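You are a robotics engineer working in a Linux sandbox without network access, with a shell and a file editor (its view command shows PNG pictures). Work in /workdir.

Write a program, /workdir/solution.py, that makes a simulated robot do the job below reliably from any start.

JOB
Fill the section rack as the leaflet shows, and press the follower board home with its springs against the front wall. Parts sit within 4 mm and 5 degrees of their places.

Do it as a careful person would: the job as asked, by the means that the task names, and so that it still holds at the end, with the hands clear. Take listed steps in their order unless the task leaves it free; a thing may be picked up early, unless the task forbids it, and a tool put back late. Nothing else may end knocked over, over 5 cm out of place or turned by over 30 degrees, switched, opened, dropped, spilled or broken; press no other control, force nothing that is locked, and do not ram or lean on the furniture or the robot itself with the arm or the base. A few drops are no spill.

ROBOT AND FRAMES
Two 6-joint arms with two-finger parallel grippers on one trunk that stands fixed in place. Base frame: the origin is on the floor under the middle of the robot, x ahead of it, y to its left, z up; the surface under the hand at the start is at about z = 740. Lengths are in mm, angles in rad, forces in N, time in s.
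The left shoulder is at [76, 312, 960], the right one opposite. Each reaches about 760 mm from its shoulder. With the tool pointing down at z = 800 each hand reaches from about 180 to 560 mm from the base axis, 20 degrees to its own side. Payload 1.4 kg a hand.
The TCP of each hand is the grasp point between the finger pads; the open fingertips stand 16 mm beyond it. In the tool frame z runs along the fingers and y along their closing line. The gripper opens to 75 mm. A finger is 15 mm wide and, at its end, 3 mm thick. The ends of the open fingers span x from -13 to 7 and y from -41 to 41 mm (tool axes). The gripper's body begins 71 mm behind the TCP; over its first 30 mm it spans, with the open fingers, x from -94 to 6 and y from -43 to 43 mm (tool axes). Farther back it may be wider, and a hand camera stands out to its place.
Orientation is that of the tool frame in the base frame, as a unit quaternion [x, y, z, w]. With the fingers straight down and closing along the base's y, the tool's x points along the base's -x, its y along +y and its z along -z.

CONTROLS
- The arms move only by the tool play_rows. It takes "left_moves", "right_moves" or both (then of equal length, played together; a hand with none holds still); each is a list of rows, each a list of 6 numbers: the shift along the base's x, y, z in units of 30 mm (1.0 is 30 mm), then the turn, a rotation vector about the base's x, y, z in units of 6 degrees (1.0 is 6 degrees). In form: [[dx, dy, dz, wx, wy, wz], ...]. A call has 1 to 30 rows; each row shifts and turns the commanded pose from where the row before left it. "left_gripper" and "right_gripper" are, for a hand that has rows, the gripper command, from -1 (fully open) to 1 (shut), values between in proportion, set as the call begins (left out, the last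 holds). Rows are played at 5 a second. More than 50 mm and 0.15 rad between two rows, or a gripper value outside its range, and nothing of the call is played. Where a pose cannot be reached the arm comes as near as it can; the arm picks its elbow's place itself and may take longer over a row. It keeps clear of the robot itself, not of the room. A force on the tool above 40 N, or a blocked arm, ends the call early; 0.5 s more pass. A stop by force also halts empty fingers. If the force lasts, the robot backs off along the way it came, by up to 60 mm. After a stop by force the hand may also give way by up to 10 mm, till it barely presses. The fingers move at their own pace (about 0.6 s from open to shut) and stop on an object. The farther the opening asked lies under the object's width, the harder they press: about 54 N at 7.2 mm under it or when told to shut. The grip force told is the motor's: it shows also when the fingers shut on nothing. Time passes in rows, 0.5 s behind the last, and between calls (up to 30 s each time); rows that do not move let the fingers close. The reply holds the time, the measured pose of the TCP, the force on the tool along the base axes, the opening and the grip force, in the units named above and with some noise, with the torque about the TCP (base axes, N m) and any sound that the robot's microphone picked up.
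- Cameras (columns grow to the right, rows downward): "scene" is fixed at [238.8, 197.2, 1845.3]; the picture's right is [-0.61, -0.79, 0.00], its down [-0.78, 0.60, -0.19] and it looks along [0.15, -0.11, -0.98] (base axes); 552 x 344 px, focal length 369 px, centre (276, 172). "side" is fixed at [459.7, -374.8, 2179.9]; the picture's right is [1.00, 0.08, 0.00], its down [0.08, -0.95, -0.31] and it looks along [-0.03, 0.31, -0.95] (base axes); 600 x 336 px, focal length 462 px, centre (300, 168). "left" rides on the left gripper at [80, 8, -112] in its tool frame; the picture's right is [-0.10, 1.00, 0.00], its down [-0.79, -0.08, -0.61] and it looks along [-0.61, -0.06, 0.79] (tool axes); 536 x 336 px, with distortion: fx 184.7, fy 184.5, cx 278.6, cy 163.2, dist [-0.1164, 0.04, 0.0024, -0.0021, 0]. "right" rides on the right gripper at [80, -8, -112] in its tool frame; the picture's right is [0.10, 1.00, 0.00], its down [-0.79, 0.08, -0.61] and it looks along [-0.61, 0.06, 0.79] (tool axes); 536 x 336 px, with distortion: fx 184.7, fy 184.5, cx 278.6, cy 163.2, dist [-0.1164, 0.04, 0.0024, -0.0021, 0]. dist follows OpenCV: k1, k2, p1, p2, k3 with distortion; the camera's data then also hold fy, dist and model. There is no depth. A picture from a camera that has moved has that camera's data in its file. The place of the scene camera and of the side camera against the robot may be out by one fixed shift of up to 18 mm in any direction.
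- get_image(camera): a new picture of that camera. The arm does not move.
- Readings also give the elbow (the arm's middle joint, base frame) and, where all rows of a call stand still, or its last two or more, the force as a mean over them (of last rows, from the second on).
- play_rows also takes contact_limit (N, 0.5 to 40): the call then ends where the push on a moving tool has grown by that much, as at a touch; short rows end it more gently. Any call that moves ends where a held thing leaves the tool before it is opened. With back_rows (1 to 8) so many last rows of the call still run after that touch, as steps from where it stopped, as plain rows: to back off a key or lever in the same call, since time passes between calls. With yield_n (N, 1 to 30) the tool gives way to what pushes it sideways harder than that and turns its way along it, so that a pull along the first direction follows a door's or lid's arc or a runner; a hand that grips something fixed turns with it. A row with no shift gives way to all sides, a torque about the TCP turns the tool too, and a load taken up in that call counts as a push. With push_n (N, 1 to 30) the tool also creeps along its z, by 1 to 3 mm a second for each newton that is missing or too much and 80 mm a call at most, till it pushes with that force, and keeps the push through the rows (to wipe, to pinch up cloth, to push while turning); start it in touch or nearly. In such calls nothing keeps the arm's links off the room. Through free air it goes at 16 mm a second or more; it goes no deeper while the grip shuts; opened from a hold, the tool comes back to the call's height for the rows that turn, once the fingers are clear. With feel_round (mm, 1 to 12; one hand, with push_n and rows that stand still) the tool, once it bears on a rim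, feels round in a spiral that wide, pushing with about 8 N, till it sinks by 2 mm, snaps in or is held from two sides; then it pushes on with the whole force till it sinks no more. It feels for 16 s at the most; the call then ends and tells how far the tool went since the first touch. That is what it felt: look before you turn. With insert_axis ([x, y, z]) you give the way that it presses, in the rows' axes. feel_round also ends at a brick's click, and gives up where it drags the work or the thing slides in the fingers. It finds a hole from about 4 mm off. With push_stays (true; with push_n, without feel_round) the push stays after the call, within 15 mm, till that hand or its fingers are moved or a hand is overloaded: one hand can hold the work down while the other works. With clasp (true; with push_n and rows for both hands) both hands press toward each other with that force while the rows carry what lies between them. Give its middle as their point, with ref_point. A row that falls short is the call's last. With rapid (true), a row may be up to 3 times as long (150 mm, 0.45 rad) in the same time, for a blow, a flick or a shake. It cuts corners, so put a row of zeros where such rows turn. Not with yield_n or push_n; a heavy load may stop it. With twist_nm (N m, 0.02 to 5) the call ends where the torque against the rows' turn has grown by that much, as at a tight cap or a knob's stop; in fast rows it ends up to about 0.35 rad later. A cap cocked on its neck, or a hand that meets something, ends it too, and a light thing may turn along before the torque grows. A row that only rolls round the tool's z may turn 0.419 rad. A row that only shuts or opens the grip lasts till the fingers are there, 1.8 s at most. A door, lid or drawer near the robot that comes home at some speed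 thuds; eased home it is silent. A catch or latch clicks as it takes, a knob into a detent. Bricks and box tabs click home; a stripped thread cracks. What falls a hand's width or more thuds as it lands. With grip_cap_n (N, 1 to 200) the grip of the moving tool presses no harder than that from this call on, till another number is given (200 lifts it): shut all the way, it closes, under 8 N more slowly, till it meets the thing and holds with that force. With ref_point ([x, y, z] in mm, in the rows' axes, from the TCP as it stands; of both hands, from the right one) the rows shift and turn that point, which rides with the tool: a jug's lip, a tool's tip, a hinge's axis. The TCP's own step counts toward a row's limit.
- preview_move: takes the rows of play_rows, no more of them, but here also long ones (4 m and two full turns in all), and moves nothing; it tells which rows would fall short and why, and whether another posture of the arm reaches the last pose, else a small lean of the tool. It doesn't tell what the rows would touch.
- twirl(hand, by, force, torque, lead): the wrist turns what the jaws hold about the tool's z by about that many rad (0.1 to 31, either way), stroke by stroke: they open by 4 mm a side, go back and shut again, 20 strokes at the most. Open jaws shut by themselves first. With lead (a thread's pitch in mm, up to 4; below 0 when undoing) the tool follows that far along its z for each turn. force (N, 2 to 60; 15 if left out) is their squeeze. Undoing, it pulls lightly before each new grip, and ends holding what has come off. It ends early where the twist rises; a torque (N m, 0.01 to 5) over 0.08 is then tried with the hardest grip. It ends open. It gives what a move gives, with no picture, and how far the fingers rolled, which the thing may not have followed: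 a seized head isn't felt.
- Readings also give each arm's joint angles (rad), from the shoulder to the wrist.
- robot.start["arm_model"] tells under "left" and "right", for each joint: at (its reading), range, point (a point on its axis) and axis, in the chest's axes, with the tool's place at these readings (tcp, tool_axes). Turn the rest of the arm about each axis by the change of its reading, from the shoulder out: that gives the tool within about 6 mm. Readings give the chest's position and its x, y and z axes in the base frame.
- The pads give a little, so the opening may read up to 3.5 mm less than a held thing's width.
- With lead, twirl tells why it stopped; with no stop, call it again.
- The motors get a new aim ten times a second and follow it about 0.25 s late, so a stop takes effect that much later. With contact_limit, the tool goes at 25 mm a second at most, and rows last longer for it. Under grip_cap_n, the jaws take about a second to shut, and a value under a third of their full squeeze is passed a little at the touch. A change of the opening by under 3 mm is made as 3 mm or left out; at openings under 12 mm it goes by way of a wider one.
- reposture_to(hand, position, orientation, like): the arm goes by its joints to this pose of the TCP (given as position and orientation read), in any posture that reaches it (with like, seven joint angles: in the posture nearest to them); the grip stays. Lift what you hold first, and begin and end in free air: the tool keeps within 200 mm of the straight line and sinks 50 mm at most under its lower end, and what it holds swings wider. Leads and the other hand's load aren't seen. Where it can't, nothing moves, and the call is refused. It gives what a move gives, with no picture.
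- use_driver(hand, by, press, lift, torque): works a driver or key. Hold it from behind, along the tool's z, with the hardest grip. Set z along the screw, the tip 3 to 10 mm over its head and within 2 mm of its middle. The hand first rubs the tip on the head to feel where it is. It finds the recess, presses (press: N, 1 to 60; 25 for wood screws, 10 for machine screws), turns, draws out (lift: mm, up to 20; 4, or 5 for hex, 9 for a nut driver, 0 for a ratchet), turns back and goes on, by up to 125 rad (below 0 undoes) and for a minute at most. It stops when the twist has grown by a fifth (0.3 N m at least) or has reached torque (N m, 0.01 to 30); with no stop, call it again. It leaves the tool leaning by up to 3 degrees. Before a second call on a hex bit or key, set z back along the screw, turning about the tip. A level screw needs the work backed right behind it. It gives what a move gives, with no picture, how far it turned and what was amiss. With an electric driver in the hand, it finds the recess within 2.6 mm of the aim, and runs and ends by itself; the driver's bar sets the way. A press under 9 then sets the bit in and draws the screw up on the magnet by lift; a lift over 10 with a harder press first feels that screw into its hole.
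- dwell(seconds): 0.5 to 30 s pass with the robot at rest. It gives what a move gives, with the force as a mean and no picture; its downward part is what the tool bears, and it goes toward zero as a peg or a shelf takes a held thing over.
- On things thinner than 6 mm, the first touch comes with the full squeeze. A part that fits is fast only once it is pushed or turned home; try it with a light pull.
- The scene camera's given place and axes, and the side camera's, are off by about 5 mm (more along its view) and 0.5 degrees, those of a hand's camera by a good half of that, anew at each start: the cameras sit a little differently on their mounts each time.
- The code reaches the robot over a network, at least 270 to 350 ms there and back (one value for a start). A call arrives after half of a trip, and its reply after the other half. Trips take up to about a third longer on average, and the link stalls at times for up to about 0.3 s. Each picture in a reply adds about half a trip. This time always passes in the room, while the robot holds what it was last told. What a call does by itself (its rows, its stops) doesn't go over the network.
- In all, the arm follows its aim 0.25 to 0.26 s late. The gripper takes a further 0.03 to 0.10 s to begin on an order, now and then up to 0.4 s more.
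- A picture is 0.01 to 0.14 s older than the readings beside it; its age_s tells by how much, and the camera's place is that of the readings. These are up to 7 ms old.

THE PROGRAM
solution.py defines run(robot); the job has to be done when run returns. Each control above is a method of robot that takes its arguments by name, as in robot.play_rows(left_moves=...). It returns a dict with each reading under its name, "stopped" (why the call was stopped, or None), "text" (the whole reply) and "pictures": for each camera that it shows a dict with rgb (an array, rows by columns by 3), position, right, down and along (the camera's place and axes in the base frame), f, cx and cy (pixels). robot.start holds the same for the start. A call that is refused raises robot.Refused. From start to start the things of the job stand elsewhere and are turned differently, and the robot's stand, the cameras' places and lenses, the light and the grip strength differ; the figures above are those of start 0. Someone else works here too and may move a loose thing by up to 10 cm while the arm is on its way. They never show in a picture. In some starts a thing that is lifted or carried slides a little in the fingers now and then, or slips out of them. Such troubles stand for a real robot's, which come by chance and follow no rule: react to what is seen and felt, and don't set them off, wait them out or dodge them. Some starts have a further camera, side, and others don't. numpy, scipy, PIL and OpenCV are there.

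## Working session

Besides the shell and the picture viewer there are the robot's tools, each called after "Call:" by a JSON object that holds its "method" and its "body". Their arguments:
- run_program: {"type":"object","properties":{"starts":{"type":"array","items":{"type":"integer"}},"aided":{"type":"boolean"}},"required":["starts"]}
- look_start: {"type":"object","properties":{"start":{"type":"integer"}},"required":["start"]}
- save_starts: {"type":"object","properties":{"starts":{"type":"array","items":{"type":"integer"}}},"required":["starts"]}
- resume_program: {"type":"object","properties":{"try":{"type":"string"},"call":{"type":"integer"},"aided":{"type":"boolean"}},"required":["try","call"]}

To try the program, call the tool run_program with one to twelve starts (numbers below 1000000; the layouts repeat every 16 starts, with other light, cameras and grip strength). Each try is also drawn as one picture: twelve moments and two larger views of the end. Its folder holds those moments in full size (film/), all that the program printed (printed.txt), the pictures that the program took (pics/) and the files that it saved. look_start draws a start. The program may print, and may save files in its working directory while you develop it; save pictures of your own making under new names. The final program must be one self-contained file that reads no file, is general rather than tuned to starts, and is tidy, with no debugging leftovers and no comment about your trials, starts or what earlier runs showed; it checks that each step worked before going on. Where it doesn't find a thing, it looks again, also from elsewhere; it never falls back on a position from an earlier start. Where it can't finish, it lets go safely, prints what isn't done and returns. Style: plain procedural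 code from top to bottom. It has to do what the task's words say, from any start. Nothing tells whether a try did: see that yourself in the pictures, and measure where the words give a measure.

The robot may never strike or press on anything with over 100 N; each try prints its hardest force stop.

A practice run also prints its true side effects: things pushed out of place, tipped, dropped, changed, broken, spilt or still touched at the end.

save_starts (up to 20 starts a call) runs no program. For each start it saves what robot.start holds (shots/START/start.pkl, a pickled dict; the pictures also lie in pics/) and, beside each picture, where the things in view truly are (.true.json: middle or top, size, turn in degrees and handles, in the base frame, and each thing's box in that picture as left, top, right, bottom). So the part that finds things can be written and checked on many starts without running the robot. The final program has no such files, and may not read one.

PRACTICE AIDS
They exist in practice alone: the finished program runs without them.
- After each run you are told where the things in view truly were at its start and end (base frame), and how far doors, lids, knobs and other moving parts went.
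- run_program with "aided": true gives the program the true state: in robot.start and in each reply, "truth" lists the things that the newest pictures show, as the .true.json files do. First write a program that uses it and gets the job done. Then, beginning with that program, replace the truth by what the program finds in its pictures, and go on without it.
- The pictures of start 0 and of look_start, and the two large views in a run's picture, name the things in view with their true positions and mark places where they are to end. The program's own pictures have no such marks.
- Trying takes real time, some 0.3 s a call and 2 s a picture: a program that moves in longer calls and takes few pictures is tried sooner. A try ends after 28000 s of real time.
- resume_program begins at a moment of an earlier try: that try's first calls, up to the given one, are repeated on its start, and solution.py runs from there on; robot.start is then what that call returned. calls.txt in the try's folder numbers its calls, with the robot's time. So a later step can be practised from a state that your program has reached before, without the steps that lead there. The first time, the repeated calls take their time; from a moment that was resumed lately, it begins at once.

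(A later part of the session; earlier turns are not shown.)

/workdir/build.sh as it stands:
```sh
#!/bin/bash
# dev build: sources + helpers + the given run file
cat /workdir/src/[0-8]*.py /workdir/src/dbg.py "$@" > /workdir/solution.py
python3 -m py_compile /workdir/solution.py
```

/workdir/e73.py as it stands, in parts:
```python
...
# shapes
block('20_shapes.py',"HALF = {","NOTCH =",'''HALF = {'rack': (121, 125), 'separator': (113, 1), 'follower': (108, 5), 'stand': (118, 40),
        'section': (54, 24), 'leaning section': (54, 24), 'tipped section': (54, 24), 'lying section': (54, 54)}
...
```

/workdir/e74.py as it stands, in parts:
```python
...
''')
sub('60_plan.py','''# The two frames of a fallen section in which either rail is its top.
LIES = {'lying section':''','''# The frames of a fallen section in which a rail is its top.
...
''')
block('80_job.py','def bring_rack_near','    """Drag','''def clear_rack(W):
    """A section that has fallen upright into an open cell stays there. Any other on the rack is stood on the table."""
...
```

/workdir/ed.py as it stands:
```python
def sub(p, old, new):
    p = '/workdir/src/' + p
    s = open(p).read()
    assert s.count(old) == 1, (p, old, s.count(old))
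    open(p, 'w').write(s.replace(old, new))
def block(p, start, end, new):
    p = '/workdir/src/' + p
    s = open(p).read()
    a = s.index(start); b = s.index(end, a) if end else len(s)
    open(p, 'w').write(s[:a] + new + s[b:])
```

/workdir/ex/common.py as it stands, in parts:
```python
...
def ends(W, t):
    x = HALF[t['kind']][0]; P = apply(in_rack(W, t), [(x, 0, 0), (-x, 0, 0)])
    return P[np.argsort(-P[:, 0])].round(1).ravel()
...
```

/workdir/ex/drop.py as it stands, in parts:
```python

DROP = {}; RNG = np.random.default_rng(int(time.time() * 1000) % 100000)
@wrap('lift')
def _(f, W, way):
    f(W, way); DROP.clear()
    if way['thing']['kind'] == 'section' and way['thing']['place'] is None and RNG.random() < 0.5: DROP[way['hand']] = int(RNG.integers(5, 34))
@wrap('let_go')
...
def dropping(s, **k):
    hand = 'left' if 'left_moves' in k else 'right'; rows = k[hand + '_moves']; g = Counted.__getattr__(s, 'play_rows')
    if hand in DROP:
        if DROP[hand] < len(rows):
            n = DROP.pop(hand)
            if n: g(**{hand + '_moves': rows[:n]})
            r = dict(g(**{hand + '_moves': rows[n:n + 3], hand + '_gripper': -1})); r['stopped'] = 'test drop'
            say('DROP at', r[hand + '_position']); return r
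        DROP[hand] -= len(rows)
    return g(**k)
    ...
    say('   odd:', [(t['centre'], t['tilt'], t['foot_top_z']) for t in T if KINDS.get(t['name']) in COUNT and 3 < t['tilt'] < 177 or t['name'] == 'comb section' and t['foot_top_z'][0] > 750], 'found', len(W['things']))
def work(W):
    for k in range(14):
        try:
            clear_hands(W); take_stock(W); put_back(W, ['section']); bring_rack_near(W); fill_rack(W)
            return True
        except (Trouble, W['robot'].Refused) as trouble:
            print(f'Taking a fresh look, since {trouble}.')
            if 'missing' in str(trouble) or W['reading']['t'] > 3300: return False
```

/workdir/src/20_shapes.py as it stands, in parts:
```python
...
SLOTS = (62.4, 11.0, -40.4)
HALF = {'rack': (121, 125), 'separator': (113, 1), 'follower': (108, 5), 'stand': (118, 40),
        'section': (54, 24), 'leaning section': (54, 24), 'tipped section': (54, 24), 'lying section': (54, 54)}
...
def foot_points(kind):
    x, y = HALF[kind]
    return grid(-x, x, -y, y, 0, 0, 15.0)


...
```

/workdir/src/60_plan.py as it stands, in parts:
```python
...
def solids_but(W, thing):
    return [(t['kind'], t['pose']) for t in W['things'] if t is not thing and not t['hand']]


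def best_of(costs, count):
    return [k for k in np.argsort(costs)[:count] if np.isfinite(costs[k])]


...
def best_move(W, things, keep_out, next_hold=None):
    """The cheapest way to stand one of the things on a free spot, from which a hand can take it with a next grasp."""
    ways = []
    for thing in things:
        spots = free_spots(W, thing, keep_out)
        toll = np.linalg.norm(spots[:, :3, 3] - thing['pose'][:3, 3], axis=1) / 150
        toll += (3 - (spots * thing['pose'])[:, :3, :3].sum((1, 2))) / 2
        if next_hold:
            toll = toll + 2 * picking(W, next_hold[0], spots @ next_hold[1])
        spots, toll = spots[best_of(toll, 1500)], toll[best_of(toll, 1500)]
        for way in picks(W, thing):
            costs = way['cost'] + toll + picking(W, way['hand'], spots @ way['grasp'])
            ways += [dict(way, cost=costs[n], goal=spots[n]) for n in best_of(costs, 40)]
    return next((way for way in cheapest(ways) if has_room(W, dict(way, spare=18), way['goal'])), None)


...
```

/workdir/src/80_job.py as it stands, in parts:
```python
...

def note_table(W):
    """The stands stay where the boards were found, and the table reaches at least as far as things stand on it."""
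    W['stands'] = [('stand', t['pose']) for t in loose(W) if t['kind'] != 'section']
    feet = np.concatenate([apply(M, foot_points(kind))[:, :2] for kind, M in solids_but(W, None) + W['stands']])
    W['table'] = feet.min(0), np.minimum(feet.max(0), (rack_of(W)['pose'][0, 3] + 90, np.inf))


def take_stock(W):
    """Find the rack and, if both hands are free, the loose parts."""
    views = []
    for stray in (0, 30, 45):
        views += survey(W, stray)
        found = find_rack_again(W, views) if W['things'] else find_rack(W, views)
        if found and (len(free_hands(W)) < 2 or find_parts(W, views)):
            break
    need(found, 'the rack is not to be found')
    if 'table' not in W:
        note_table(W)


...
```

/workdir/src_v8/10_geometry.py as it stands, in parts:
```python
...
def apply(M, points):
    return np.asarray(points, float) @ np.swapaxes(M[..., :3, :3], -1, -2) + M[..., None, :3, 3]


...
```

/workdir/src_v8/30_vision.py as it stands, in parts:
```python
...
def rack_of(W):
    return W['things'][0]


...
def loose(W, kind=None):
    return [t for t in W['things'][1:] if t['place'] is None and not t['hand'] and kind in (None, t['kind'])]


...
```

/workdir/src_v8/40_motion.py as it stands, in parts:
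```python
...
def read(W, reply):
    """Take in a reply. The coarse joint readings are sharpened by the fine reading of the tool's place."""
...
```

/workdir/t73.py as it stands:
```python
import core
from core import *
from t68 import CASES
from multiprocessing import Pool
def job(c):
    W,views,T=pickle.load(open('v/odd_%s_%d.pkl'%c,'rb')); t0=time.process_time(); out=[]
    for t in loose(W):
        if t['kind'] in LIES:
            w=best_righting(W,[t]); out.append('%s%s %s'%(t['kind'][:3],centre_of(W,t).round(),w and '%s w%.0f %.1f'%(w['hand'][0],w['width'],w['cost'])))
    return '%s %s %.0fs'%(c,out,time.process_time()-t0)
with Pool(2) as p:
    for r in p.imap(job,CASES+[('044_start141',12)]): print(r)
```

View /workdir/v/a.jpg

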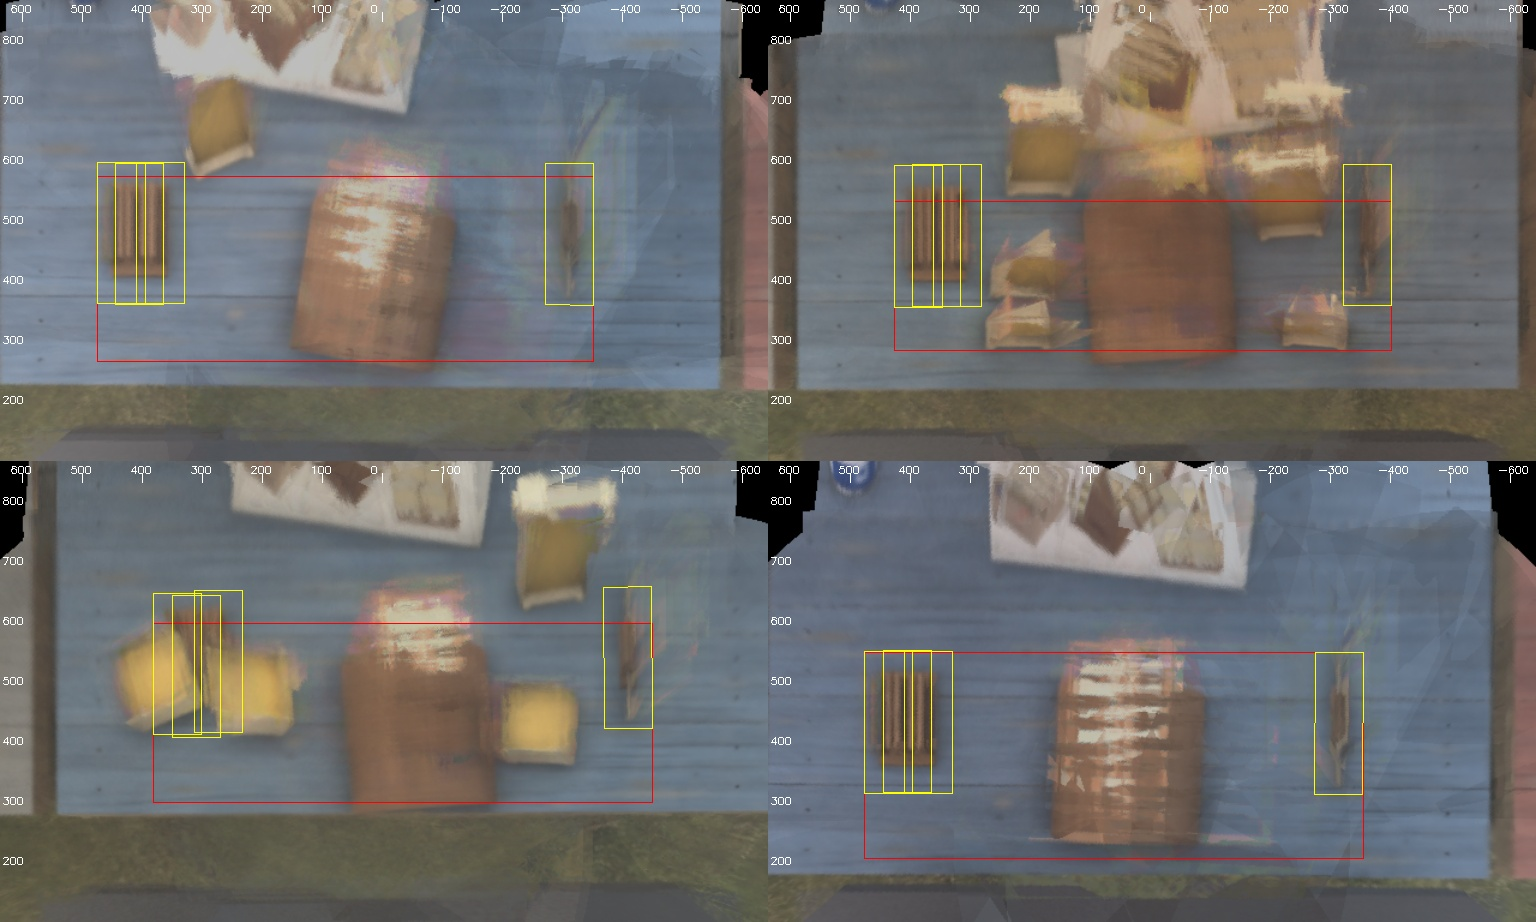

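```bash
cd /workdir && export OMP_NUM_THREADS=1 OPENBLAS_NUM_THREADS=1; python3 - <<'E'
from ed import *
sub('20_shapes.py',"'stand': (118, 40)","'stand': (74, 22)")
block('80_job.py','def note_table','def take_stock','''def note_table(W):
    """The stands stay where the boards were found. The table reaches as far as things stand on it, and on at its ends.

    Its back is left to the leaflet."""
    W['stands'] = [('stand', t['pose']) for t in loose(W) if t['kind'] in ('separator', 'follower')]
    feet = np.concatenate([apply(M, foot_points(kind))[:, :2] for kind, M in solids_but(W, None)])
    W['table'] = feet.min(0) - [0, 160], np.array([rack_of(W)['pose'][0, 3] + 90, feet[:, 1].max() + 160])


''')
E
sed -i "s/    for t in loose(W):/    W['table']=(W['table'][0]-[0,120],W['table'][1]+[0,120])\n    for t in loose(W):/" t73.py; python3 t73.py; (python3 t31.py 0 1 2 3 4 5 6 7 > v/p1.txt &  python3 t31.py 8 9 10 11 12 13 14 15 > v/p2.txt; wait); cat v/p1.txt v/p2.txt | cut -c1-420
```

```text
('041_start120', 16) ['lyi[442. 241. 766.] l w3 5.0'] 1s
('043_start131', 11) ['lea[ 397. -226.  797.] r w3 4.6'] 1s
('044_start136', 8) ['lyi[341. -70. 868.] l w3 8.0'] 3s
('044_start136', 20) ['lyi[333. -27. 869.] l w3 7.9'] 3s
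('044_start137', 12) ['lyi[324. 305. 766.] l w3 5.3', 'lyi[395.  64. 876.] l w3 6.0'] 3s
('044_start137', 18) ['lyi[324. 305. 765.] l w3 5.3', 'lyi[388.  58. 878.] l w3 6.3', 'lea[474.  74. 910.] l w39 1.6'] 4s
('044_start137', 27) ['lyi[391.  76. 868.] l w3 5.7', 'lyi[327. 306. 768.] l w3 4.4'] 2s
('044_start138', 9) ['lyi[500.  46. 878.] l w3 7.2'] 1s
('044_start138', 15) ['lyi[388. 214. 765.] l w3 4.8', 'lyi[500.  45. 879.] l w3 7.2', 'lyi[239. 195. 763.] l w3 5.4'] 3s
('044_start138', 32) ['lyi[387. 215. 766.] l w3 4.8', 'lyi[454. -59. 872.] l w3 7.6', 'lyi[239. 195. 761.] l w3 5.4'] 3s
('044_start139', 10) ['lyi[425. 137. 864.] l w3 6.7'] 2s
('044_start140', 16) ['lyi[ 416. -266.  765.] r w3 4.8', 'lyi[475. 367. 782.] l w3 4.8'] 1s
('044_start140', 28) ['lea[448.  -0. 799.] None', 'lyi[ 416. -265.  765.] r w3 4.8', 'lyi[455. 219. 781.] l w3 5.2', 'lyi[475. 368. 782.] l w3 4.8'] 4s
('044_start143', 39) ['lyi[473. 321. 765.] l w3 4.8'] 1s
('044_start141', 12) ['tip[ 486. -162.  794.] None'] 1s
0 24s+3s [move sec11 r 0.7 (306,-75)>(316,-176,-0)] [drag rac0 l 7.7 (501,31)>(401,31,0)] l1:0.0/72/h0 l2:0.0/65/h0 l3:0.3/64/h0 l6:0.0/88/h16 l8:0.4/74/h17 l10:0.0/82/h10 l11:1.0/73/h11 r7:0.4/63/h11 r9:1.9/57/h11 l4:3.7/72/h11 [wall sec5 r 3.9 (648,-176)>(532,-176,30)] r5:1.2/59/h11 offer right 7.1 offer left 3.7
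1 29s+1s [move sec11 r 0.9 (298,-12)>(300,-146,-0)] [drag rac0 l 7.3 (486,77)>(366,57,0)] l1:0.3/66/h0 l2:0.0/73/h0 l3:0.0/82/h0 l6:0.2/73/h14 l8:1.6/59/h23 l10:0.2/76/h11 l11:0.6/62/h11 r7:0.2/62/h11 l4:0.3/92/h10 r9:0.0/70/h10 r5:2.3/73/h10 r12:0.3/69/h14
2 9s+1s [drag rac0 l 7.3 (481,37)>(381,37,-0)] l1:1.5/62/h0 l2:0.2/67/h0 l3:0.0/75/h0 l6:0.7/65/h19 r7:2.4/74/h22 l8:0.3/80/h9 r9:1.3/77/h11 r11:0.0/61/h10 l10:0.3/91/h8 l4:1.0/110/h6 r5:2.3/107/h11 r12:0.2/65/h16
3 7s+1s [drag rac0 l 6.9 (448,-11)>(368,9,0)] l1:0.7/60/h0 l2:0.2/62/h0 l3:0.0/68/h0 r5:0.5/67/h20 l4:1.6/75/h23 l6:0.2/66/h11 r7:0.5/82/h7 r9:0.0/70/h10 l8:0.6/90/h11 r11:0.0/84/h10 r10:2.0/86/h11 r12:0.0/77/h15
4 7s+1s [drag rac0 l 6.4 (440,129)>(380,129,0)] l3:0.0/79/h0 l1:0.0/82/h0 l2:0.0/92/h0 l6:0.3/77/h21 l8:0.8/71/h13 l10:0.2/89/h8 l4:0.4/65/h11 l9:0.4/96/h11 l11:0.6/86/h11 r7:0.4/59/h11 r5:2.3/57/h11 r12:1.0/64/h17
5 1s+2s l1:0.2/64/h0 l2:0.0/68/h0 l3:0.0/81/h0 l4:0.3/64/h22 l6:1.4/59/h23 l8:0.0/70/h10 r7:1.4/76/h11 r5:0.2/68/h11 r11:1.5/58/h11 r9:0.0/75/h10 [wall sec10 l 3.3 (195,262)>(220,301,0)] l10:0.0/94/h10 r12:0.2/70/h16
6 2s+2s l3:0.4/75/h0 l1:0.0/78/h0 l2:0.0/89/h0 l6:0.4/73/h21 l8:0.6/65/h13 l10:0.3/88/h10 l9:0.5/65/h10 l11:0.2/91/h11 l4:0.4/79/h11 r7:1.0/59/h11 [move sec5 r 3.1 (551,-55)>(354,-56,60)] l5:0.2/103/h11 r12:1.6/64/h14
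7 15s+1s [drag rac0 l 6.6 (451,54)>(411,54,0)] l3:1.6/60/h0 l1:0.3/67/h0 l2:0.0/74/h0 l4:0.8/63/h19 l6:4.5/53/h22 l8:0.3/77/h9 l9:1.6/59/h11 l11:0.2/76/h11 r7:1.4/77/h11 l10:0.1/87/h10 r5:1.5/77/h10 r12:0.5/62/h16
8 5s+2s [drag rac0 l 5.9 (406,-10)>(366,-50,-0)] l1:1.8/57/h0 l2:0.6/60/h0 l3:0.3/59/h0 r7:0.0/98/h16 r9:0.0/76/h16 r5:0.0/91/h10 r11:1.5/76/h10 l4:0.2/65/h11 l6:1.5/60/h11 l8:0.0/71/h10 [move sec10 l 0.4 (249,242)>(247,251,45)] l10:1.0/59/h11 r12:2.0/66/h17
9 15s+1s [drag rac0 l 7.7 (506,78)>(366,118,0)] l1:0.4/72/h0 l3:0.0/92/h0 l2:0.0/97/h0 l4:0.4/75/h21 l6:0.3/66/h21 l8:0.3/91/h10 l10:0.3/82/h8 l11:0.1/99/h10 r7:1.5/79/h11 r9:0.3/60/h11 r5:2.2/56/h11 r12:0.8/63/h13
10 5s+1s [drag rac0 l 6.4 (441,-26)>(401,-46,-0)] l1:2.1/62/h0 l2:0.9/60/h0 l3:0.4/61/h0 r5:0.7/64/h19 r7:3.9/54/h22 r9:0.2/74/h8 r11:1.4/59/h11 l6:0.3/57/h11 l4:1.8/59/h11 l8:0.0/66/h10 l10:1.1/58/h11 r12:0.0/85/h16
11 27s+2s [move sec10 l 0.6 (245,196)>(230,272,-0)] [drag rac0 l 6.7 (453,83)>(373,83,0)] l1:0.3/68/h0 l2:0.0/71/h0 l3:0.0/85/h0 l6:0.5/63/h22 l8:1.5/58/h23 l4:0.2/77/h11 l9:0.6/60/h11 l10:0.1/85/h10 r7:1.2/78/h11 r5:1.1/88/h11 [move sec11 l 6.4 (215,-8)>(230,-106,30)] l11:0.0/100/h10 r12:0.4/66/h16
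12 20s+2s [move sec11 r 0.2 (313,-241)>(325,-276,-0)] [drag rac0 r 7.5 (495,-64)>(395,-64,-0)] l1:2.1/56/h0 l2:0.9/59/h0 l3:0.5/58/h0 r7:0.9/68/h18 r11:3.1/58/h18 r9:0.3/80/h9 r10:1.3/63/h11 l6:0.4/64/h11 l8:1.9/60/h11 l4:4.0/74/h5 [wall sec5 r 4.0 (639,-283)>(485,-276,0)] r5:0.4/108/h7 r12:0.3/92/h16
13 5s+1s [drag rac0 r 6.7 (431,11)>(351,-9,0)] l1:0.5/65/h0 l2:0.2/66/h0 l3:0.0/66/h0 r5:0.5/70/h14 l4:1.3/77/h23 l6:0.0/64/h10 r7:0.7/77/h11 l8:0.0/73/h10 r9:0.5/87/h10 l10:0.0/83/h10 r11:0.4/94/h10 r12:0.0/82/h16
14 4s+1s [drag rac0 l 5.6 (400,-49)>(380,-49,-0)] l1:1.8/59/h0 l2:0.8/66/h0 l3:0.2/62/h0 r5:0.4/70/h14 r8:2.6/54/h22 r7:0.2/67/h11 r9:1.0/59/h11 r11:0.0/79/h10 r10:0.6/69/h11 l4:0.0/67/h10 l6:0.7/58/h11 r12:0.0/85/h16
15 9s+3s [drag rac0 l 7.3 (485,102)>(425,102,0)] l1:3.0/59/h0 l3:0.2/66/h0 l2:0.2/83/h0 l6:1.5/65/h20 l10:1.9/62/h19 l8:0.3/72/h10 l11:0.8/67/h6 r9:1.3/60/h11 [wall sec4 l 4.1 (685,230)>(537,292,-0)] l4:0.3/89/h10 r7:2.4/79/h10 [wall sec5 r 6.3 (675,-135)>(368,-86,105)] l5:0.0/99/h9 r12:1.2/62/h14
```

```bash
cd /workdir && export OMP_NUM_THREADS=1 OPENBLAS_NUM_THREADS=1; python3 - <<'E'
from ed import *
sub('60_plan.py',"spots, toll = spots[best_of(toll, 1500)], toll[best_of(toll, 1500)]","spots, toll = spots[best_of(toll, 5000)], toll[best_of(toll, 5000)]")
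sub('60_plan.py',"for n in best_of(costs, 40)]","for n in best_of(costs, 100)]")
E
python3 t73.py | tail -4; python3 t31.py 0 6 15| cut -c1-420
```

```text
('044_start140', 16) ['lyi[ 416. -266.  765.] r w3 4.8', 'lyi[475. 367. 782.] l w3 4.8'] 2s
('044_start140', 28) ['lea[448.  -0. 799.] None', 'lyi[ 416. -265.  765.] r w3 4.8', 'lyi[455. 219. 781.] l w3 5.2', 'lyi[475. 368. 782.] l w3 4.8'] 4s
('044_start143', 39) ['lyi[473. 321. 765.] l w3 4.8'] 1s
('044_start141', 12) ['tip[ 486. -162.  794.] r w48 6.4'] 1s
0 23s+3s [move sec11 r 0.7 (306,-75)>(316,-176,-0)] [drag rac0 l 7.7 (501,31)>(401,31,0)] l1:0.0/72/h0 l2:0.0/65/h0 l3:0.3/64/h0 l6:0.0/88/h16 l8:0.4/74/h17 l10:0.0/82/h10 l11:1.0/73/h11 r7:0.4/63/h11 r9:1.9/57/h11 l4:3.7/72/h11 [wall sec5 r 3.9 (648,-176)>(532,-176,30)] r5:1.2/59/h11 offer right 7.1 offer left 3.7
6 2s+2s l3:0.4/75/h0 l1:0.0/78/h0 l2:0.0/89/h0 l6:0.4/73/h21 l8:0.6/65/h13 l10:0.3/88/h10 l9:0.5/65/h10 l11:0.2/91/h11 l4:0.4/79/h11 r7:1.0/59/h11 [move sec5 r 3.1 (551,-55)>(354,-56,60)] l5:0.2/103/h11 r12:1.6/64/h14
15 9s+3s [drag rac0 l 7.3 (485,102)>(425,102,0)] l1:3.0/59/h0 l3:0.2/66/h0 l2:0.2/83/h0 l6:1.5/65/h20 l10:1.9/62/h19 l8:0.3/72/h10 l11:0.8/67/h6 r9:1.3/60/h11 [wall sec4 l 4.1 (685,230)>(537,292,-0)] l4:0.3/89/h10 r7:2.4/79/h10 [wall sec5 r 6.3 (675,-135)>(368,-86,105)] l5:0.0/99/h9 r12:1.2/62/h14
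```

```bash
cd /workdir && python3 - <<'E'
s=open('ex/drop.py').read()
s=s[:s.index('def work(W):')]
s=s.replace("RNG.random() < 0.5: DROP[way['hand']] = int(RNG.integers(5, 34))","len(DROPS) < 2 and way['width'] > 30 and RNG.random() < 0.4: DROP[way['hand']] = int(RNG.integers(12, 50) if RNG.random() < 0.65 else RNG.integers(50, 130))")
s=s.replace("DROP = {};","DROP = {}; DROPS = [];").replace("n = DROP.pop(hand)","n = DROP.pop(hand); DROPS.append(n)")
open('ex/drop.py','w').write(s)
E
./build.sh ex/drop.py
```

```text
(no output)
```

Call:
{"method": "run_program", "body": {"starts": [156,157,158,159,160,161,162,163,164,165], "aided": true}}

```text
start 156: the program ran to its end; ended at 2024 s after 822 calls; force stops 0; side effects: none; picture: runs/051_start156/film.png
truly, at the start (base frame, mm): section rack middle [495.0, -64.0, 798.0], turned -86.0 degrees; separator middle [525.0, 339.0, 792.0], turned 0.0 degrees; separator middle [525.0, 306.0, 792.0], turned 0.0 degrees; separator middle [525.0, 271.0, 792.0], turned 0.0 degrees; comb section middle [624.0, 190.0, 794.0], turned -103.0 degrees; comb section middle [639.0, -283.0, 794.0], turned -81.0 degrees; comb section middle [538.0, 138.0, 794.0], turned -77.0 degrees; comb section middle [549.0, -303.0, 794.0], turned -106.0 degrees; comb section middle [449.0, 151.0, 794.0], turned -99.0 degrees; comb section middle [447.0, -270.0, 794.0], turned -95.0 degrees; comb section middle [333.0, 171.0, 794.0], turned -74.0 degrees; comb section middle [313.0, -241.0, 794.0], turned -86.0 degrees; sprung follower board middle [525.0, -404.0, 802.0], turned -180.0 degrees
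truly, at the end (base frame, mm): section rack middle [403.0, -65.0, 798.0], turned -86.0 degrees; separator middle [466.0, -61.0, 800.0], turned -86.0 degrees; separator middle [415.0, -64.0, 800.0], turned -86.0 degrees; separator middle [363.0, -69.0, 800.0], turned -86.0 degrees; comb section middle [333.0, -15.0, 800.0], turned -86.0 degrees; comb section middle [392.0, -119.0, 800.0], turned 94.0 degrees; comb section middle [384.0, -11.0, 800.0], turned -86.0 degrees; comb section middle [445.0, -116.0, 800.0], turned -86.0 degrees; comb section middle [340.0, -123.0, 800.0], turned 94.0 degrees; comb section middle [496.0, -113.0, 800.0], turned -86.0 degrees; comb section middle [435.0, -8.0, 800.0], turned -86.0 degrees; comb section middle [487.0, -3.0, 800.0], turned -86.0 degrees; sprung follower board middle [302.0, -72.0, 801.0], turned -86.0 degrees
Taking a fresh look, since the right arm stopped short: test drop.
Taking a fresh look, since the left arm stopped short: stopped in row 12 (left hand): the held thing left the tool; the commanded pose is now the measured one.
Taking a fresh look, since the left arm stopped short: test drop.

start 157: the program ran to its end; ended at 3961 s after 1421 calls; force stops 0; side effects: none; picture: runs/051_start157/film.png
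truly, at the start (base frame, mm): section rack middle [431.0, 11.0, 798.0], turned -87.0 degrees; separator middle [425.0, 389.0, 792.0], turned 0.0 degrees; separator middle [425.0, 356.0, 792.0], turned 0.0 degrees; separator middle [425.0, 321.0, 792.0], turned 0.0 degrees; comb section middle [521.0, 237.0, 794.0], turned -88.0 degrees; comb section middle [506.0, -247.0, 794.0], turned -99.0 degrees; comb section middle [436.0, 223.0, 794.0], turned -97.0 degrees; comb section middle [420.0, -251.0, 794.0], turned -93.0 degrees; comb section middle [346.0, 226.0, 794.0], turned -88.0 degrees; comb section middle [334.0, -218.0, 794.0], turned -90.0 degrees; comb section middle [268.0, 237.0, 794.0], turned -89.0 degrees; comb section middle [245.0, -208.0, 794.0], turned -82.0 degrees; sprung follower board middle [425.0, -354.0, 802.0], turned -180.0 degrees
truly, at the end (base frame, mm): section rack middle [358.0, -3.0, 798.0], turned -86.0 degrees; separator middle [318.0, -5.0, 800.0], turned -86.0 degrees; separator middle [421.0, 1.0, 800.0], turned -86.0 degrees; separator middle [370.0, -3.0, 800.0], turned -86.0 degrees; comb section middle [340.0, 51.0, 800.0], turned 94.0 degrees; comb section middle [296.0, -57.0, 800.0], turned 94.0 degrees; comb section middle [567.0, 30.0, 764.0], turned -106.0 degrees; comb section middle [451.0, -51.0, 800.0], turned 94.0 degrees; comb section middle [443.0, 57.0, 800.0], turned -86.0 degrees; comb section middle [399.0, -54.0, 800.0], turned -86.0 degrees; comb section middle [393.0, 54.0, 800.0], turned 94.0 degrees; comb section middle [347.0, -57.0, 800.0], turned 94.0 degrees; sprung follower board middle [425.0, -354.0, 802.0], turned -180.0 degrees
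Taking a fresh look, since the left arm stopped short: test drop.
Taking a fresh look, since the left arm stopped short: test drop.
Taking a fresh look, since the left hand does not come to its goal.
Taking a fresh look, since the left hand does not come to its goal.
Taking a fresh look, since the left hand does not come to its goal.
Taking a fresh look, since a section is missing or cannot be stood up.
Taking a fresh look, since a section is missing or cannot be stood up.
Taking a fresh look, since a section lies on the rack and cannot be taken.
Taking a fresh look, since a section is missing or cannot be stood up.
Taking a fresh look, since a section is missing or cannot be stood up.
Not done: still to go in: section, follower.

start 158: the program ran to its end; ended at 2077 s after 847 calls; force stops 0; side effects: none; picture: runs/051_start158/film.png
truly, at the start (base frame, mm): section rack middle [400.0, -49.0, 798.0], turned -92.0 degrees; separator middle [425.0, 339.0, 792.0], turned 0.0 degrees; separator middle [425.0, 306.0, 792.0], turned 0.0 degrees; separator middle [425.0, 271.0, 792.0], turned 0.0 degrees; comb section middle [505.0, 185.0, 794.0], turned -96.0 degrees; comb section middle [517.0, -300.0, 794.0], turned -90.0 degrees; comb section middle [429.0, 167.0, 794.0], turned -94.0 degrees; comb section middle [439.0, -274.0, 794.0], turned -79.0 degrees; comb section middle [350.0, 168.0, 794.0], turned -82.0 degrees; comb section middle [355.0, -303.0, 794.0], turned -86.0 degrees; comb section middle [233.0, 193.0, 794.0], turned -93.0 degrees; comb section middle [241.0, -267.0, 794.0], turned -98.0 degrees; sprung follower board middle [425.0, -404.0, 802.0], turned -180.0 degrees
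truly, at the end (base frame, mm): section rack middle [398.0, -47.0, 798.0], turned -92.0 degrees; separator middle [461.0, -50.0, 800.0], turned -92.0 degrees; separator middle [410.0, -49.0, 800.0], turned -93.0 degrees; separator middle [358.0, -46.0, 800.0], turned -92.0 degrees; comb section middle [387.0, 8.0, 800.0], turned 87.0 degrees; comb section middle [359.0, -327.0, 812.0], turned 23.0 degrees; comb section middle [438.0, 5.0, 800.0], turned -93.0 degrees; comb section middle [469.0, -284.0, 764.0], turned -65.0 degrees; comb section middle [489.0, 3.0, 800.0], turned -92.0 degrees; comb section middle [485.0, -106.0, 800.0], turned -92.0 degrees; comb section middle [381.0, -100.0, 800.0], turned 87.0 degrees; comb section middle [434.0, -104.0, 800.0], turned -92.0 degrees; sprung follower board middle [425.0, -404.0, 802.0], turned -180.0 degrees
Taking a fresh look, since the right arm stopped short: stopped in row 15 (right hand): the held thing left the tool; the commanded pose is now the measured one.
Taking a fresh look, since the right arm stopped short: test drop.
Taking a fresh look, since the right arm stopped short: test drop.
Taking a fresh look, since the section is not where it should be.
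Taking a fresh look, since the right arm stopped short: stopped in row 12 (right hand): the arm was blocked; the commanded pose is now the measured one.
Taking a fresh look, since the right arm stopped short: stopped in row 12 (right hand): the arm was blocked; the commanded pose is now the measured one.
Taking a fresh look, since the right arm stopped short: stopped in row 11 (right hand): the arm was blocked; the commanded pose is now the measured one.
Taking a fresh look, since the right arm stopped short: stopped in row 11 (right hand): the arm was blocked; the commanded pose is now the measured one.
The hands are not clear yet, since the right arm stopped short: stopped in row 10 (right hand): the arm was blocked; the commanded pose is now the measured one.
The hands are not clear yet, since the right arm stopped short: stopped in row 10 (right hand): the arm was blocked; the commanded pose is now the measured one.
Not done: still to go in: section, section, follower.

start 159: the program ran to its end; ended at 3844 s after 1374 calls; force stops 0; side effects: sr sec6 on the floor; picture: runs/051_start159/film.png
truly, at the start (base frame, mm): section rack middle [485.0, 102.0, 798.0], turned -94.0 degrees; separator middle [525.0, 489.0, 792.0], turned 0.0 degrees; separator middle [525.0, 456.0, 792.0], turned 0.0 degrees; separator middle [525.0, 421.0, 792.0], turned 0.0 degrees; comb section middle [685.0, 230.0, 794.0], turned -89.0 degrees; comb section middle [676.0, -135.0, 794.0], turned -89.0 degrees; comb section middle [539.0, 304.0, 794.0], turned -94.0 degrees; comb section middle [584.0, -130.0, 794.0], turned -87.0 degrees; comb section middle [463.0, 326.0, 794.0], turned -86.0 degrees; comb section middle [456.0, -106.0, 794.0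], turned -90.0 degrees; comb section middle [351.0, 328.0, 794.0], turned -90.0 degrees; comb section middle [360.0, -145.0, 794.0], turned -121.0 degrees; sprung follower board middle [525.0, -254.0, 802.0], turned -180.0 degrees; divider middle [405.0, -798.0, 800.0], turned 0.0 degrees
truly, at the end (base frame, mm): section rack middle [430.0, 120.0, 798.0], turned -94.0 degrees; separator middle [391.0, 123.0, 800.0], turned -94.0 degrees; separator middle [492.0, 114.0, 800.0], turned -94.0 degrees; separator middle [441.0, 118.0, 800.0], turned -94.0 degrees; comb section middle [420.0, 176.0, 800.0], turned 86.0 degrees; comb section middle [369.0, 178.0, 800.0], turned 86.0 degrees; comb section middle [470.0, 172.0, 800.0], turned -94.0 degrees; comb section middle [411.0, 67.0, 800.0], turned 86.0 degrees; comb section middle [523.0, 168.0, 800.0], turned -94.0 degrees; comb section middle [463.0, 64.0, 800.0], turned -94.0 degrees; comb section middle [275.0, 803.0, 24.0], turned 165.0 degrees; comb section middle [514.0, 59.0, 800.0], turned -94.0 degrees; sprung follower board middle [525.0, -254.0, 802.0], turned -180.0 degrees
Taking a fresh look, since the left arm stopped short: test drop.
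Taking a fresh look, since the left arm stopped short: test drop.
Taking a fresh look, since no section can be brought to its place.
Taking a fresh look, since a section is missing or cannot be stood up.
Taking a fresh look, since a section is missing or cannot be stood up.
Taking a fresh look, since a section is missing or cannot be stood up.
Taking a fresh look, since a section is missing or cannot be stood up.
Taking a fresh look, since a section is missing or cannot be stood up.
Not done: still to go in: section, follower.

start 160: the program ran to its end; ended at 2730 s after 944 calls; force stops 0; side effects: none; picture: runs/051_start160/film.png
truly, at the start (base frame, mm): section rack middle [501.0, 31.0, 798.0], turned 3.0 degrees; separator middle [475.0, 439.0, 792.0], turned 0.0 degrees; separator middle [475.0, 406.0, 792.0], turned 0.0 degrees; separator middle [475.0, 371.0, 792.0], turned 0.0 degrees; comb section middle [625.0, 242.0, 794.0], turned -67.0 degrees; comb section middle [647.0, -176.0, 794.0], turned -82.0 degrees; comb section middle [508.0, 280.0, 794.0], turned -81.0 degrees; comb section middle [498.0, -173.0, 794.0], turned -80.0 degrees; comb section middle [396.0, 282.0, 794.0], turned -97.0 degrees; comb section middle [403.0, -178.0, 794.0], turned -89.0 degrees; comb section middle [299.0, 290.0, 794.0], turned -68.0 degrees; comb section middle [306.0, -75.0, 794.0], turned -100.0 degrees; sprung follower board middle [475.0, -304.0, 802.0], turned -180.0 degrees
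truly, at the end (base frame, mm): section rack middle [409.0, 29.0, 798.0], turned 2.0 degrees; separator middle [411.0, -12.0, 800.0], turned 2.0 degrees; separator middle [407.0, 91.0, 800.0], turned 2.0 degrees; separator middle [409.0, 39.0, 800.0], turned 2.0 degrees; comb section middle [625.0, 242.0, 794.0], turned -67.0 degrees; comb section middle [647.0, -176.0, 794.0], turned -82.0 degrees; comb section middle [459.0, 119.0, 800.0], turned -178.0 degrees; comb section middle [498.0, -173.0, 794.0], turned -80.0 degrees; comb section middle [354.0, 82.0, 876.0], turned -178.0 degrees; comb section middle [403.0, -178.0, 794.0], turned -89.0 degrees; comb section middle [350.0, 114.0, 800.0], turned -178.0 degrees; comb section middle [295.0, -199.0, 794.0], turned -101.0 degrees; sprung follower board middle [475.0, -304.0, 802.0], turned -180.0 degrees
Taking a fresh look, since the left arm stopped short: test drop.
Taking a fresh look, since the left arm stopped short: test drop.
Taking a fresh look, since the section is not where it should be.
Taking a fresh look, since the section is not where it should be.
Taking a fresh look, since the section is not where it should be.
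Taking a fresh look, since the section is not where it should be.
Not done: still to go in: section, section, section, section, section, section, follower.

start 161: the program ran to its end; ended at 2655 s after 1020 calls; force stops 0; side effects: none; picture: runs/051_start161/film.png
truly, at the start (base frame, mm): section rack middle [486.0, 77.0, 798.0], turned -90.0 degrees; separator middle [475.0, 489.0, 792.0], turned 0.0 degrees; separator middle [475.0, 456.0, 792.0], turned 0.0 degrees; separator middle [475.0, 421.0, 792.0], turned 0.0 degrees; comb section middle [561.0, 332.0, 794.0], turned -93.0 degrees; comb section middle [580.0, -123.0, 794.0], turned -92.0 degrees; comb section middle [476.0, 334.0, 794.0], turned -82.0 degrees; comb section middle [487.0, -129.0, 794.0], turned -88.0 degrees; comb section middle [398.0, 310.0, 794.0], turned -86.0 degrees; comb section middle [402.0, -158.0, 794.0], turned -102.0 degrees; comb section middle [329.0, 268.0, 794.0], turned -91.0 degrees; comb section middle [298.0, -12.0, 794.0], turned -75.0 degrees; sprung follower board middle [475.0, -254.0, 802.0], turned -180.0 degrees
truly, at the end (base frame, mm): section rack middle [373.0, 57.0, 798.0], turned -90.0 degrees; separator middle [384.0, 57.0, 800.0], turned -90.0 degrees; separator middle [333.0, 58.0, 800.0], turned -90.0 degrees; separator middle [436.0, 57.0, 800.0], turned -90.0 degrees; comb section middle [571.0, 332.0, 794.0], turned -81.0 degrees; comb section middle [580.0, -123.0, 794.0], turned -92.0 degrees; comb section middle [460.0, 295.0, 764.0], turned 170.0 degrees; comb section middle [487.0, -129.0, 794.0], turned -88.0 degrees; comb section middle [461.0, 112.0, 800.0], turned 90.0 degrees; comb section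 middle [402.0, -158.0, 794.0], turned -102.0 degrees; comb section middle [411.0, 80.0, 799.0], turned -90.0 degrees; comb section middle [462.0, 3.0, 800.0], turned -90.0 degrees; sprung follower board middle [475.0, -254.0, 802.0], turned -180.0 degrees
Taking a fresh look, since the left arm stopped short: test drop.
Taking a fresh look, since the section does not go in.
Taking a fresh look, since the section does not go in.
Taking a fresh look, since the section does not go in.
Taking a fresh look, since the left arm stopped short: test drop.
Taking a fresh look, since the section does not go in.
Not done: still to go in: section, section, section, section, section, section, follower.

start 162: the program ran to its end; ended at 1637 s after 663 calls; force stops 0; side effects: none; picture: runs/051_start162/film.png
truly, at the start (base frame, mm): section rack middle [481.0, 37.0, 798.0], turned -99.0 degrees; separator middle [475.0, 439.0, 792.0], turned 0.0 degrees; separator middle [475.0, 406.0, 792.0], turned 0.0 degrees; separator middle [475.0, 371.0, 792.0], turned 0.0 degrees; comb section middle [603.0, 273.0, 794.0], turned -66.0 degrees; comb section middle [621.0, -177.0, 794.0], turned -118.0 degrees; comb section middle [497.0, 266.0, 794.0], turned -93.0 degrees; comb section middle [517.0, -205.0, 794.0], turned -86.0 degrees; comb section middle [397.0, 265.0, 794.0], turned -80.0 degrees; comb section middle [443.0, -215.0, 794.0], turned -95.0 degrees; comb section middle [306.0, 277.0, 794.0], turned -79.0 degrees; comb section middle [303.0, -190.0, 794.0], turned -70.0 degrees; sprung follower board middle [475.0, -304.0, 802.0], turned -180.0 degrees
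truly, at the end (base frame, mm): section rack middle [389.0, 53.0, 798.0], turned -99.0 degrees; separator middle [349.0, 60.0, 800.0], turned -99.0 degrees; separator middle [451.0, 42.0, 800.0], turned -99.0 degrees; separator middle [400.0, 52.0, 800.0], turned -99.0 degrees; comb section middle [384.0, 109.0, 800.0], turned -99.0 degrees; comb section middle [314.0, 9.0, 800.0], turned -99.0 degrees; comb section middle [435.0, 101.0, 800.0], turned -99.0 degrees; comb section middle [366.0, 1.0, 800.0], turned 81.0 degrees; comb section middle [485.0, 92.0, 800.0], turned 80.0 degrees; comb section middle [468.0, -15.0, 800.0], turned -99.0 degrees; comb section middle [333.0, 116.0, 800.0], turned -99.0 degrees; comb section middle [417.0, -6.0, 800.0], turned -99.0 degrees; sprung follower board middle [288.0, 69.0, 801.0], turned -99.0 degrees
Taking a fresh look, since the left arm stopped short: test drop.

start 163: the program ran to its end; ended at 1443 s after 598 calls; force stops 0; side effects: none; picture: runs/051_start163/film.png
truly, at the start (base frame, mm): section rack middle [448.0, -11.0, 798.0], turned -81.0 degrees; separator middle [425.0, 389.0, 792.0], turned 0.0 degrees; separator middle [425.0, 356.0, 792.0], turned 0.0 degrees; separator middle [425.0, 321.0, 792.0], turned 0.0 degrees; comb section middle [570.0, 219.0, 794.0], turned -69.0 degrees; comb section middle [578.0, -240.0, 794.0], turned -91.0 degrees; comb section middle [429.0, 204.0, 794.0], turned -81.0 degrees; comb section middle [455.0, -238.0, 794.0], turned -77.0 degrees; comb section middle [352.0, 227.0, 794.0], turned -92.0 degrees; comb section middle [353.0, -228.0, 794.0], turned -86.0 degrees; comb section middle [237.0, 223.0, 794.0], turned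 -80.0 degrees; comb section middle [254.0, -197.0, 794.0], turned 176.0 degrees; sprung follower board middle [425.0, -354.0, 802.0], turned -180.0 degrees
truly, at the end (base frame, mm): section rack middle [378.0, 2.0, 798.0], turned -81.0 degrees; separator middle [338.0, -4.0, 800.0], turned -81.0 degrees; separator middle [389.0, 4.0, 800.0], turned -82.0 degrees; separator middle [440.0, 11.0, 800.0], turned -81.0 degrees; comb section middle [321.0, -60.0, 800.0], turned -81.0 degrees; comb section middle [356.0, 54.0, 800.0], turned -82.0 degrees; comb section middle [457.0, 69.0, 800.0], turned -81.0 degrees; comb section middle [474.0, -38.0, 800.0], turned 99.0 degrees; comb section middle [407.0, 62.0, 800.0], turned 99.0 degrees; comb section middle [423.0, -45.0, 800.0], turned 98.0 degrees; comb section middle [305.0, 47.0, 800.0], turned -81.0 degrees; comb section middle [371.0, -54.0, 800.0], turned -81.0 degrees; sprung follower board middle [277.0, -12.0, 801.0], turned -81.0 degrees
Taking a fresh look, since the left arm stopped short: test drop.

start 164: the program ran to its end; ended at 1650 s after 687 calls; force stops 0; side effects: none; picture: runs/051_start164/film.png
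truly, at the start (base frame, mm): section rack middle [440.0, 129.0, 798.0], turned -89.0 degrees; separator middle [425.0, 539.0, 792.0], turned 0.0 degrees; separator middle [425.0, 506.0, 792.0], turned 0.0 degrees; separator middle [425.0, 471.0, 792.0], turned 0.0 degrees; comb section middle [542.0, 345.0, 794.0], turned 153.0 degrees; comb section middle [539.0, -91.0, 794.0], turned -103.0 degrees; comb section middle [429.0, 326.0, 794.0], turned -104.0 degrees; comb section middle [448.0, -78.0, 794.0], turned -90.0 degrees; comb section middle [345.0, 341.0, 794.0], turned -82.0 degrees; comb section middle [349.0, -112.0, 794.0], turned 108.0 degrees; comb section middle [240.0, 387.0, 794.0], turned -97.0 degrees; comb section middle [240.0, -99.0, 794.0], turned -120.0 degrees; sprung follower board middle [425.0, -204.0, 802.0], turned -180.0 degrees
truly, at the end (base frame, mm): section rack middle [384.0, 129.0, 798.0], turned -89.0 degrees; separator middle [395.0, 128.0, 800.0], turned -89.0 degrees; separator middle [344.0, 129.0, 800.0], turned -89.0 degrees; separator middle [447.0, 130.0, 800.0], turned -89.0 degrees; comb section middle [420.0, 185.0, 800.0], turned 91.0 degrees; comb section middle [371.0, 74.0, 800.0], turned -89.0 degrees; comb section middle [318.0, 74.0, 800.0], turned 91.0 degrees; comb section middle [473.0, 76.0, 800.0], turned -89.0 degrees; comb section middle [318.0, 183.0, 800.0], turned -89.0 degrees; comb section middle [422.0, 76.0, 800.0], turned 90.0 degrees; comb section middle [472.0, 185.0, 800.0], turned -89.0 degrees; comb section middle [369.0, 183.0, 800.0], turned -89.0 degrees; sprung follower board middle [283.0, 128.0, 801.0], turned -89.0 degrees; divider middle [305.0, -748.0, 800.0], turned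 0.0 degrees; mini frame middle [480.0, -743.0, 799.0], turned 0.0 degrees
Taking a fresh look, since the left arm stopped short: test drop.
Taking a fresh look, since the left arm stopped short: test drop.

start 165: the program ran to its end; ended at 3814 s after 1357 calls; force stops 0; side effects: none; picture: runs/051_start165/film.png
truly, at the start (base frame, mm): section rack middle [360.0, 40.0, 798.0], turned -90.0 degrees; separator middle [375.0, 439.0, 792.0], turned 0.0 degrees; separator middle [375.0, 406.0, 792.0], turned 0.0 degrees; separator middle [375.0, 371.0, 792.0], turned 0.0 degrees; comb section middle [463.0, 286.0, 794.0], turned -93.0 degrees; comb section middle [491.0, -180.0, 794.0], turned 84.0 degrees; comb section middle [379.0, 270.0, 794.0], turned -76.0 degrees; comb section middle [394.0, -193.0, 794.0], turned -81.0 degrees; comb section middle [292.0, 239.0, 794.0], turned -96.0 degrees; comb section middle [305.0, -166.0, 794.0], turned -90.0 degrees; comb section middle [195.0, 262.0, 794.0], turned -81.0 degrees; comb section middle [231.0, -137.0, 796.0], turned -39.0 degrees; sprung follower board middle [375.0, -304.0, 802.0], turned 180.0 degrees; leaflet middle [641.0, 161.0, 873.0], turned -98.0 degrees
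truly, at the end (base frame, mm): section rack middle [360.0, 40.0, 798.0], turned -90.0 degrees; separator middle [371.0, 40.0, 800.0], turned -90.0 degrees; separator middle [319.0, 39.0, 800.0], turned -90.0 degrees; separator middle [423.0, 40.0, 800.0], turned -90.0 degrees; comb section middle [292.0, 89.0, 800.0], turned -90.0 degrees; comb section middle [397.0, -15.0, 800.0], turned 90.0 degrees; comb section middle [448.0, 95.0, 800.0], turned 89.0 degrees; comb section middle [448.0, -15.0, 800.0], turned -91.0 degrees; comb section middle [537.0, 74.0, 801.0], turned 85.0 degrees; comb section middle [396.0, 95.0, 800.0], turned -90.0 degrees; comb section middle [345.0, 94.0, 800.0], turned 90.0 degrees; comb section middle [346.0, -15.0, 800.0], turned 90.0 degrees; sprung follower board middle [375.0, -304.0, 802.0], turned 180.0 degrees; leaflet middle [642.0, 161.0, 873.0], turned -97.0 degrees
Taking a fresh look, since the left arm stopped short: test drop.
Taking a fresh look, since the left arm stopped short: test drop.
Taking a fresh look, since a section is missing or cannot be stood up.
Taking a fresh look, since a section is missing or cannot be stood up.
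Taking a fresh look, since a section is missing or cannot be stood up.
Taking a fresh look, since a section is missing or cannot be stood up.
Taking a fresh look, since a section is missing or cannot be stood up.
Not done: still to go in: section, follower.
```

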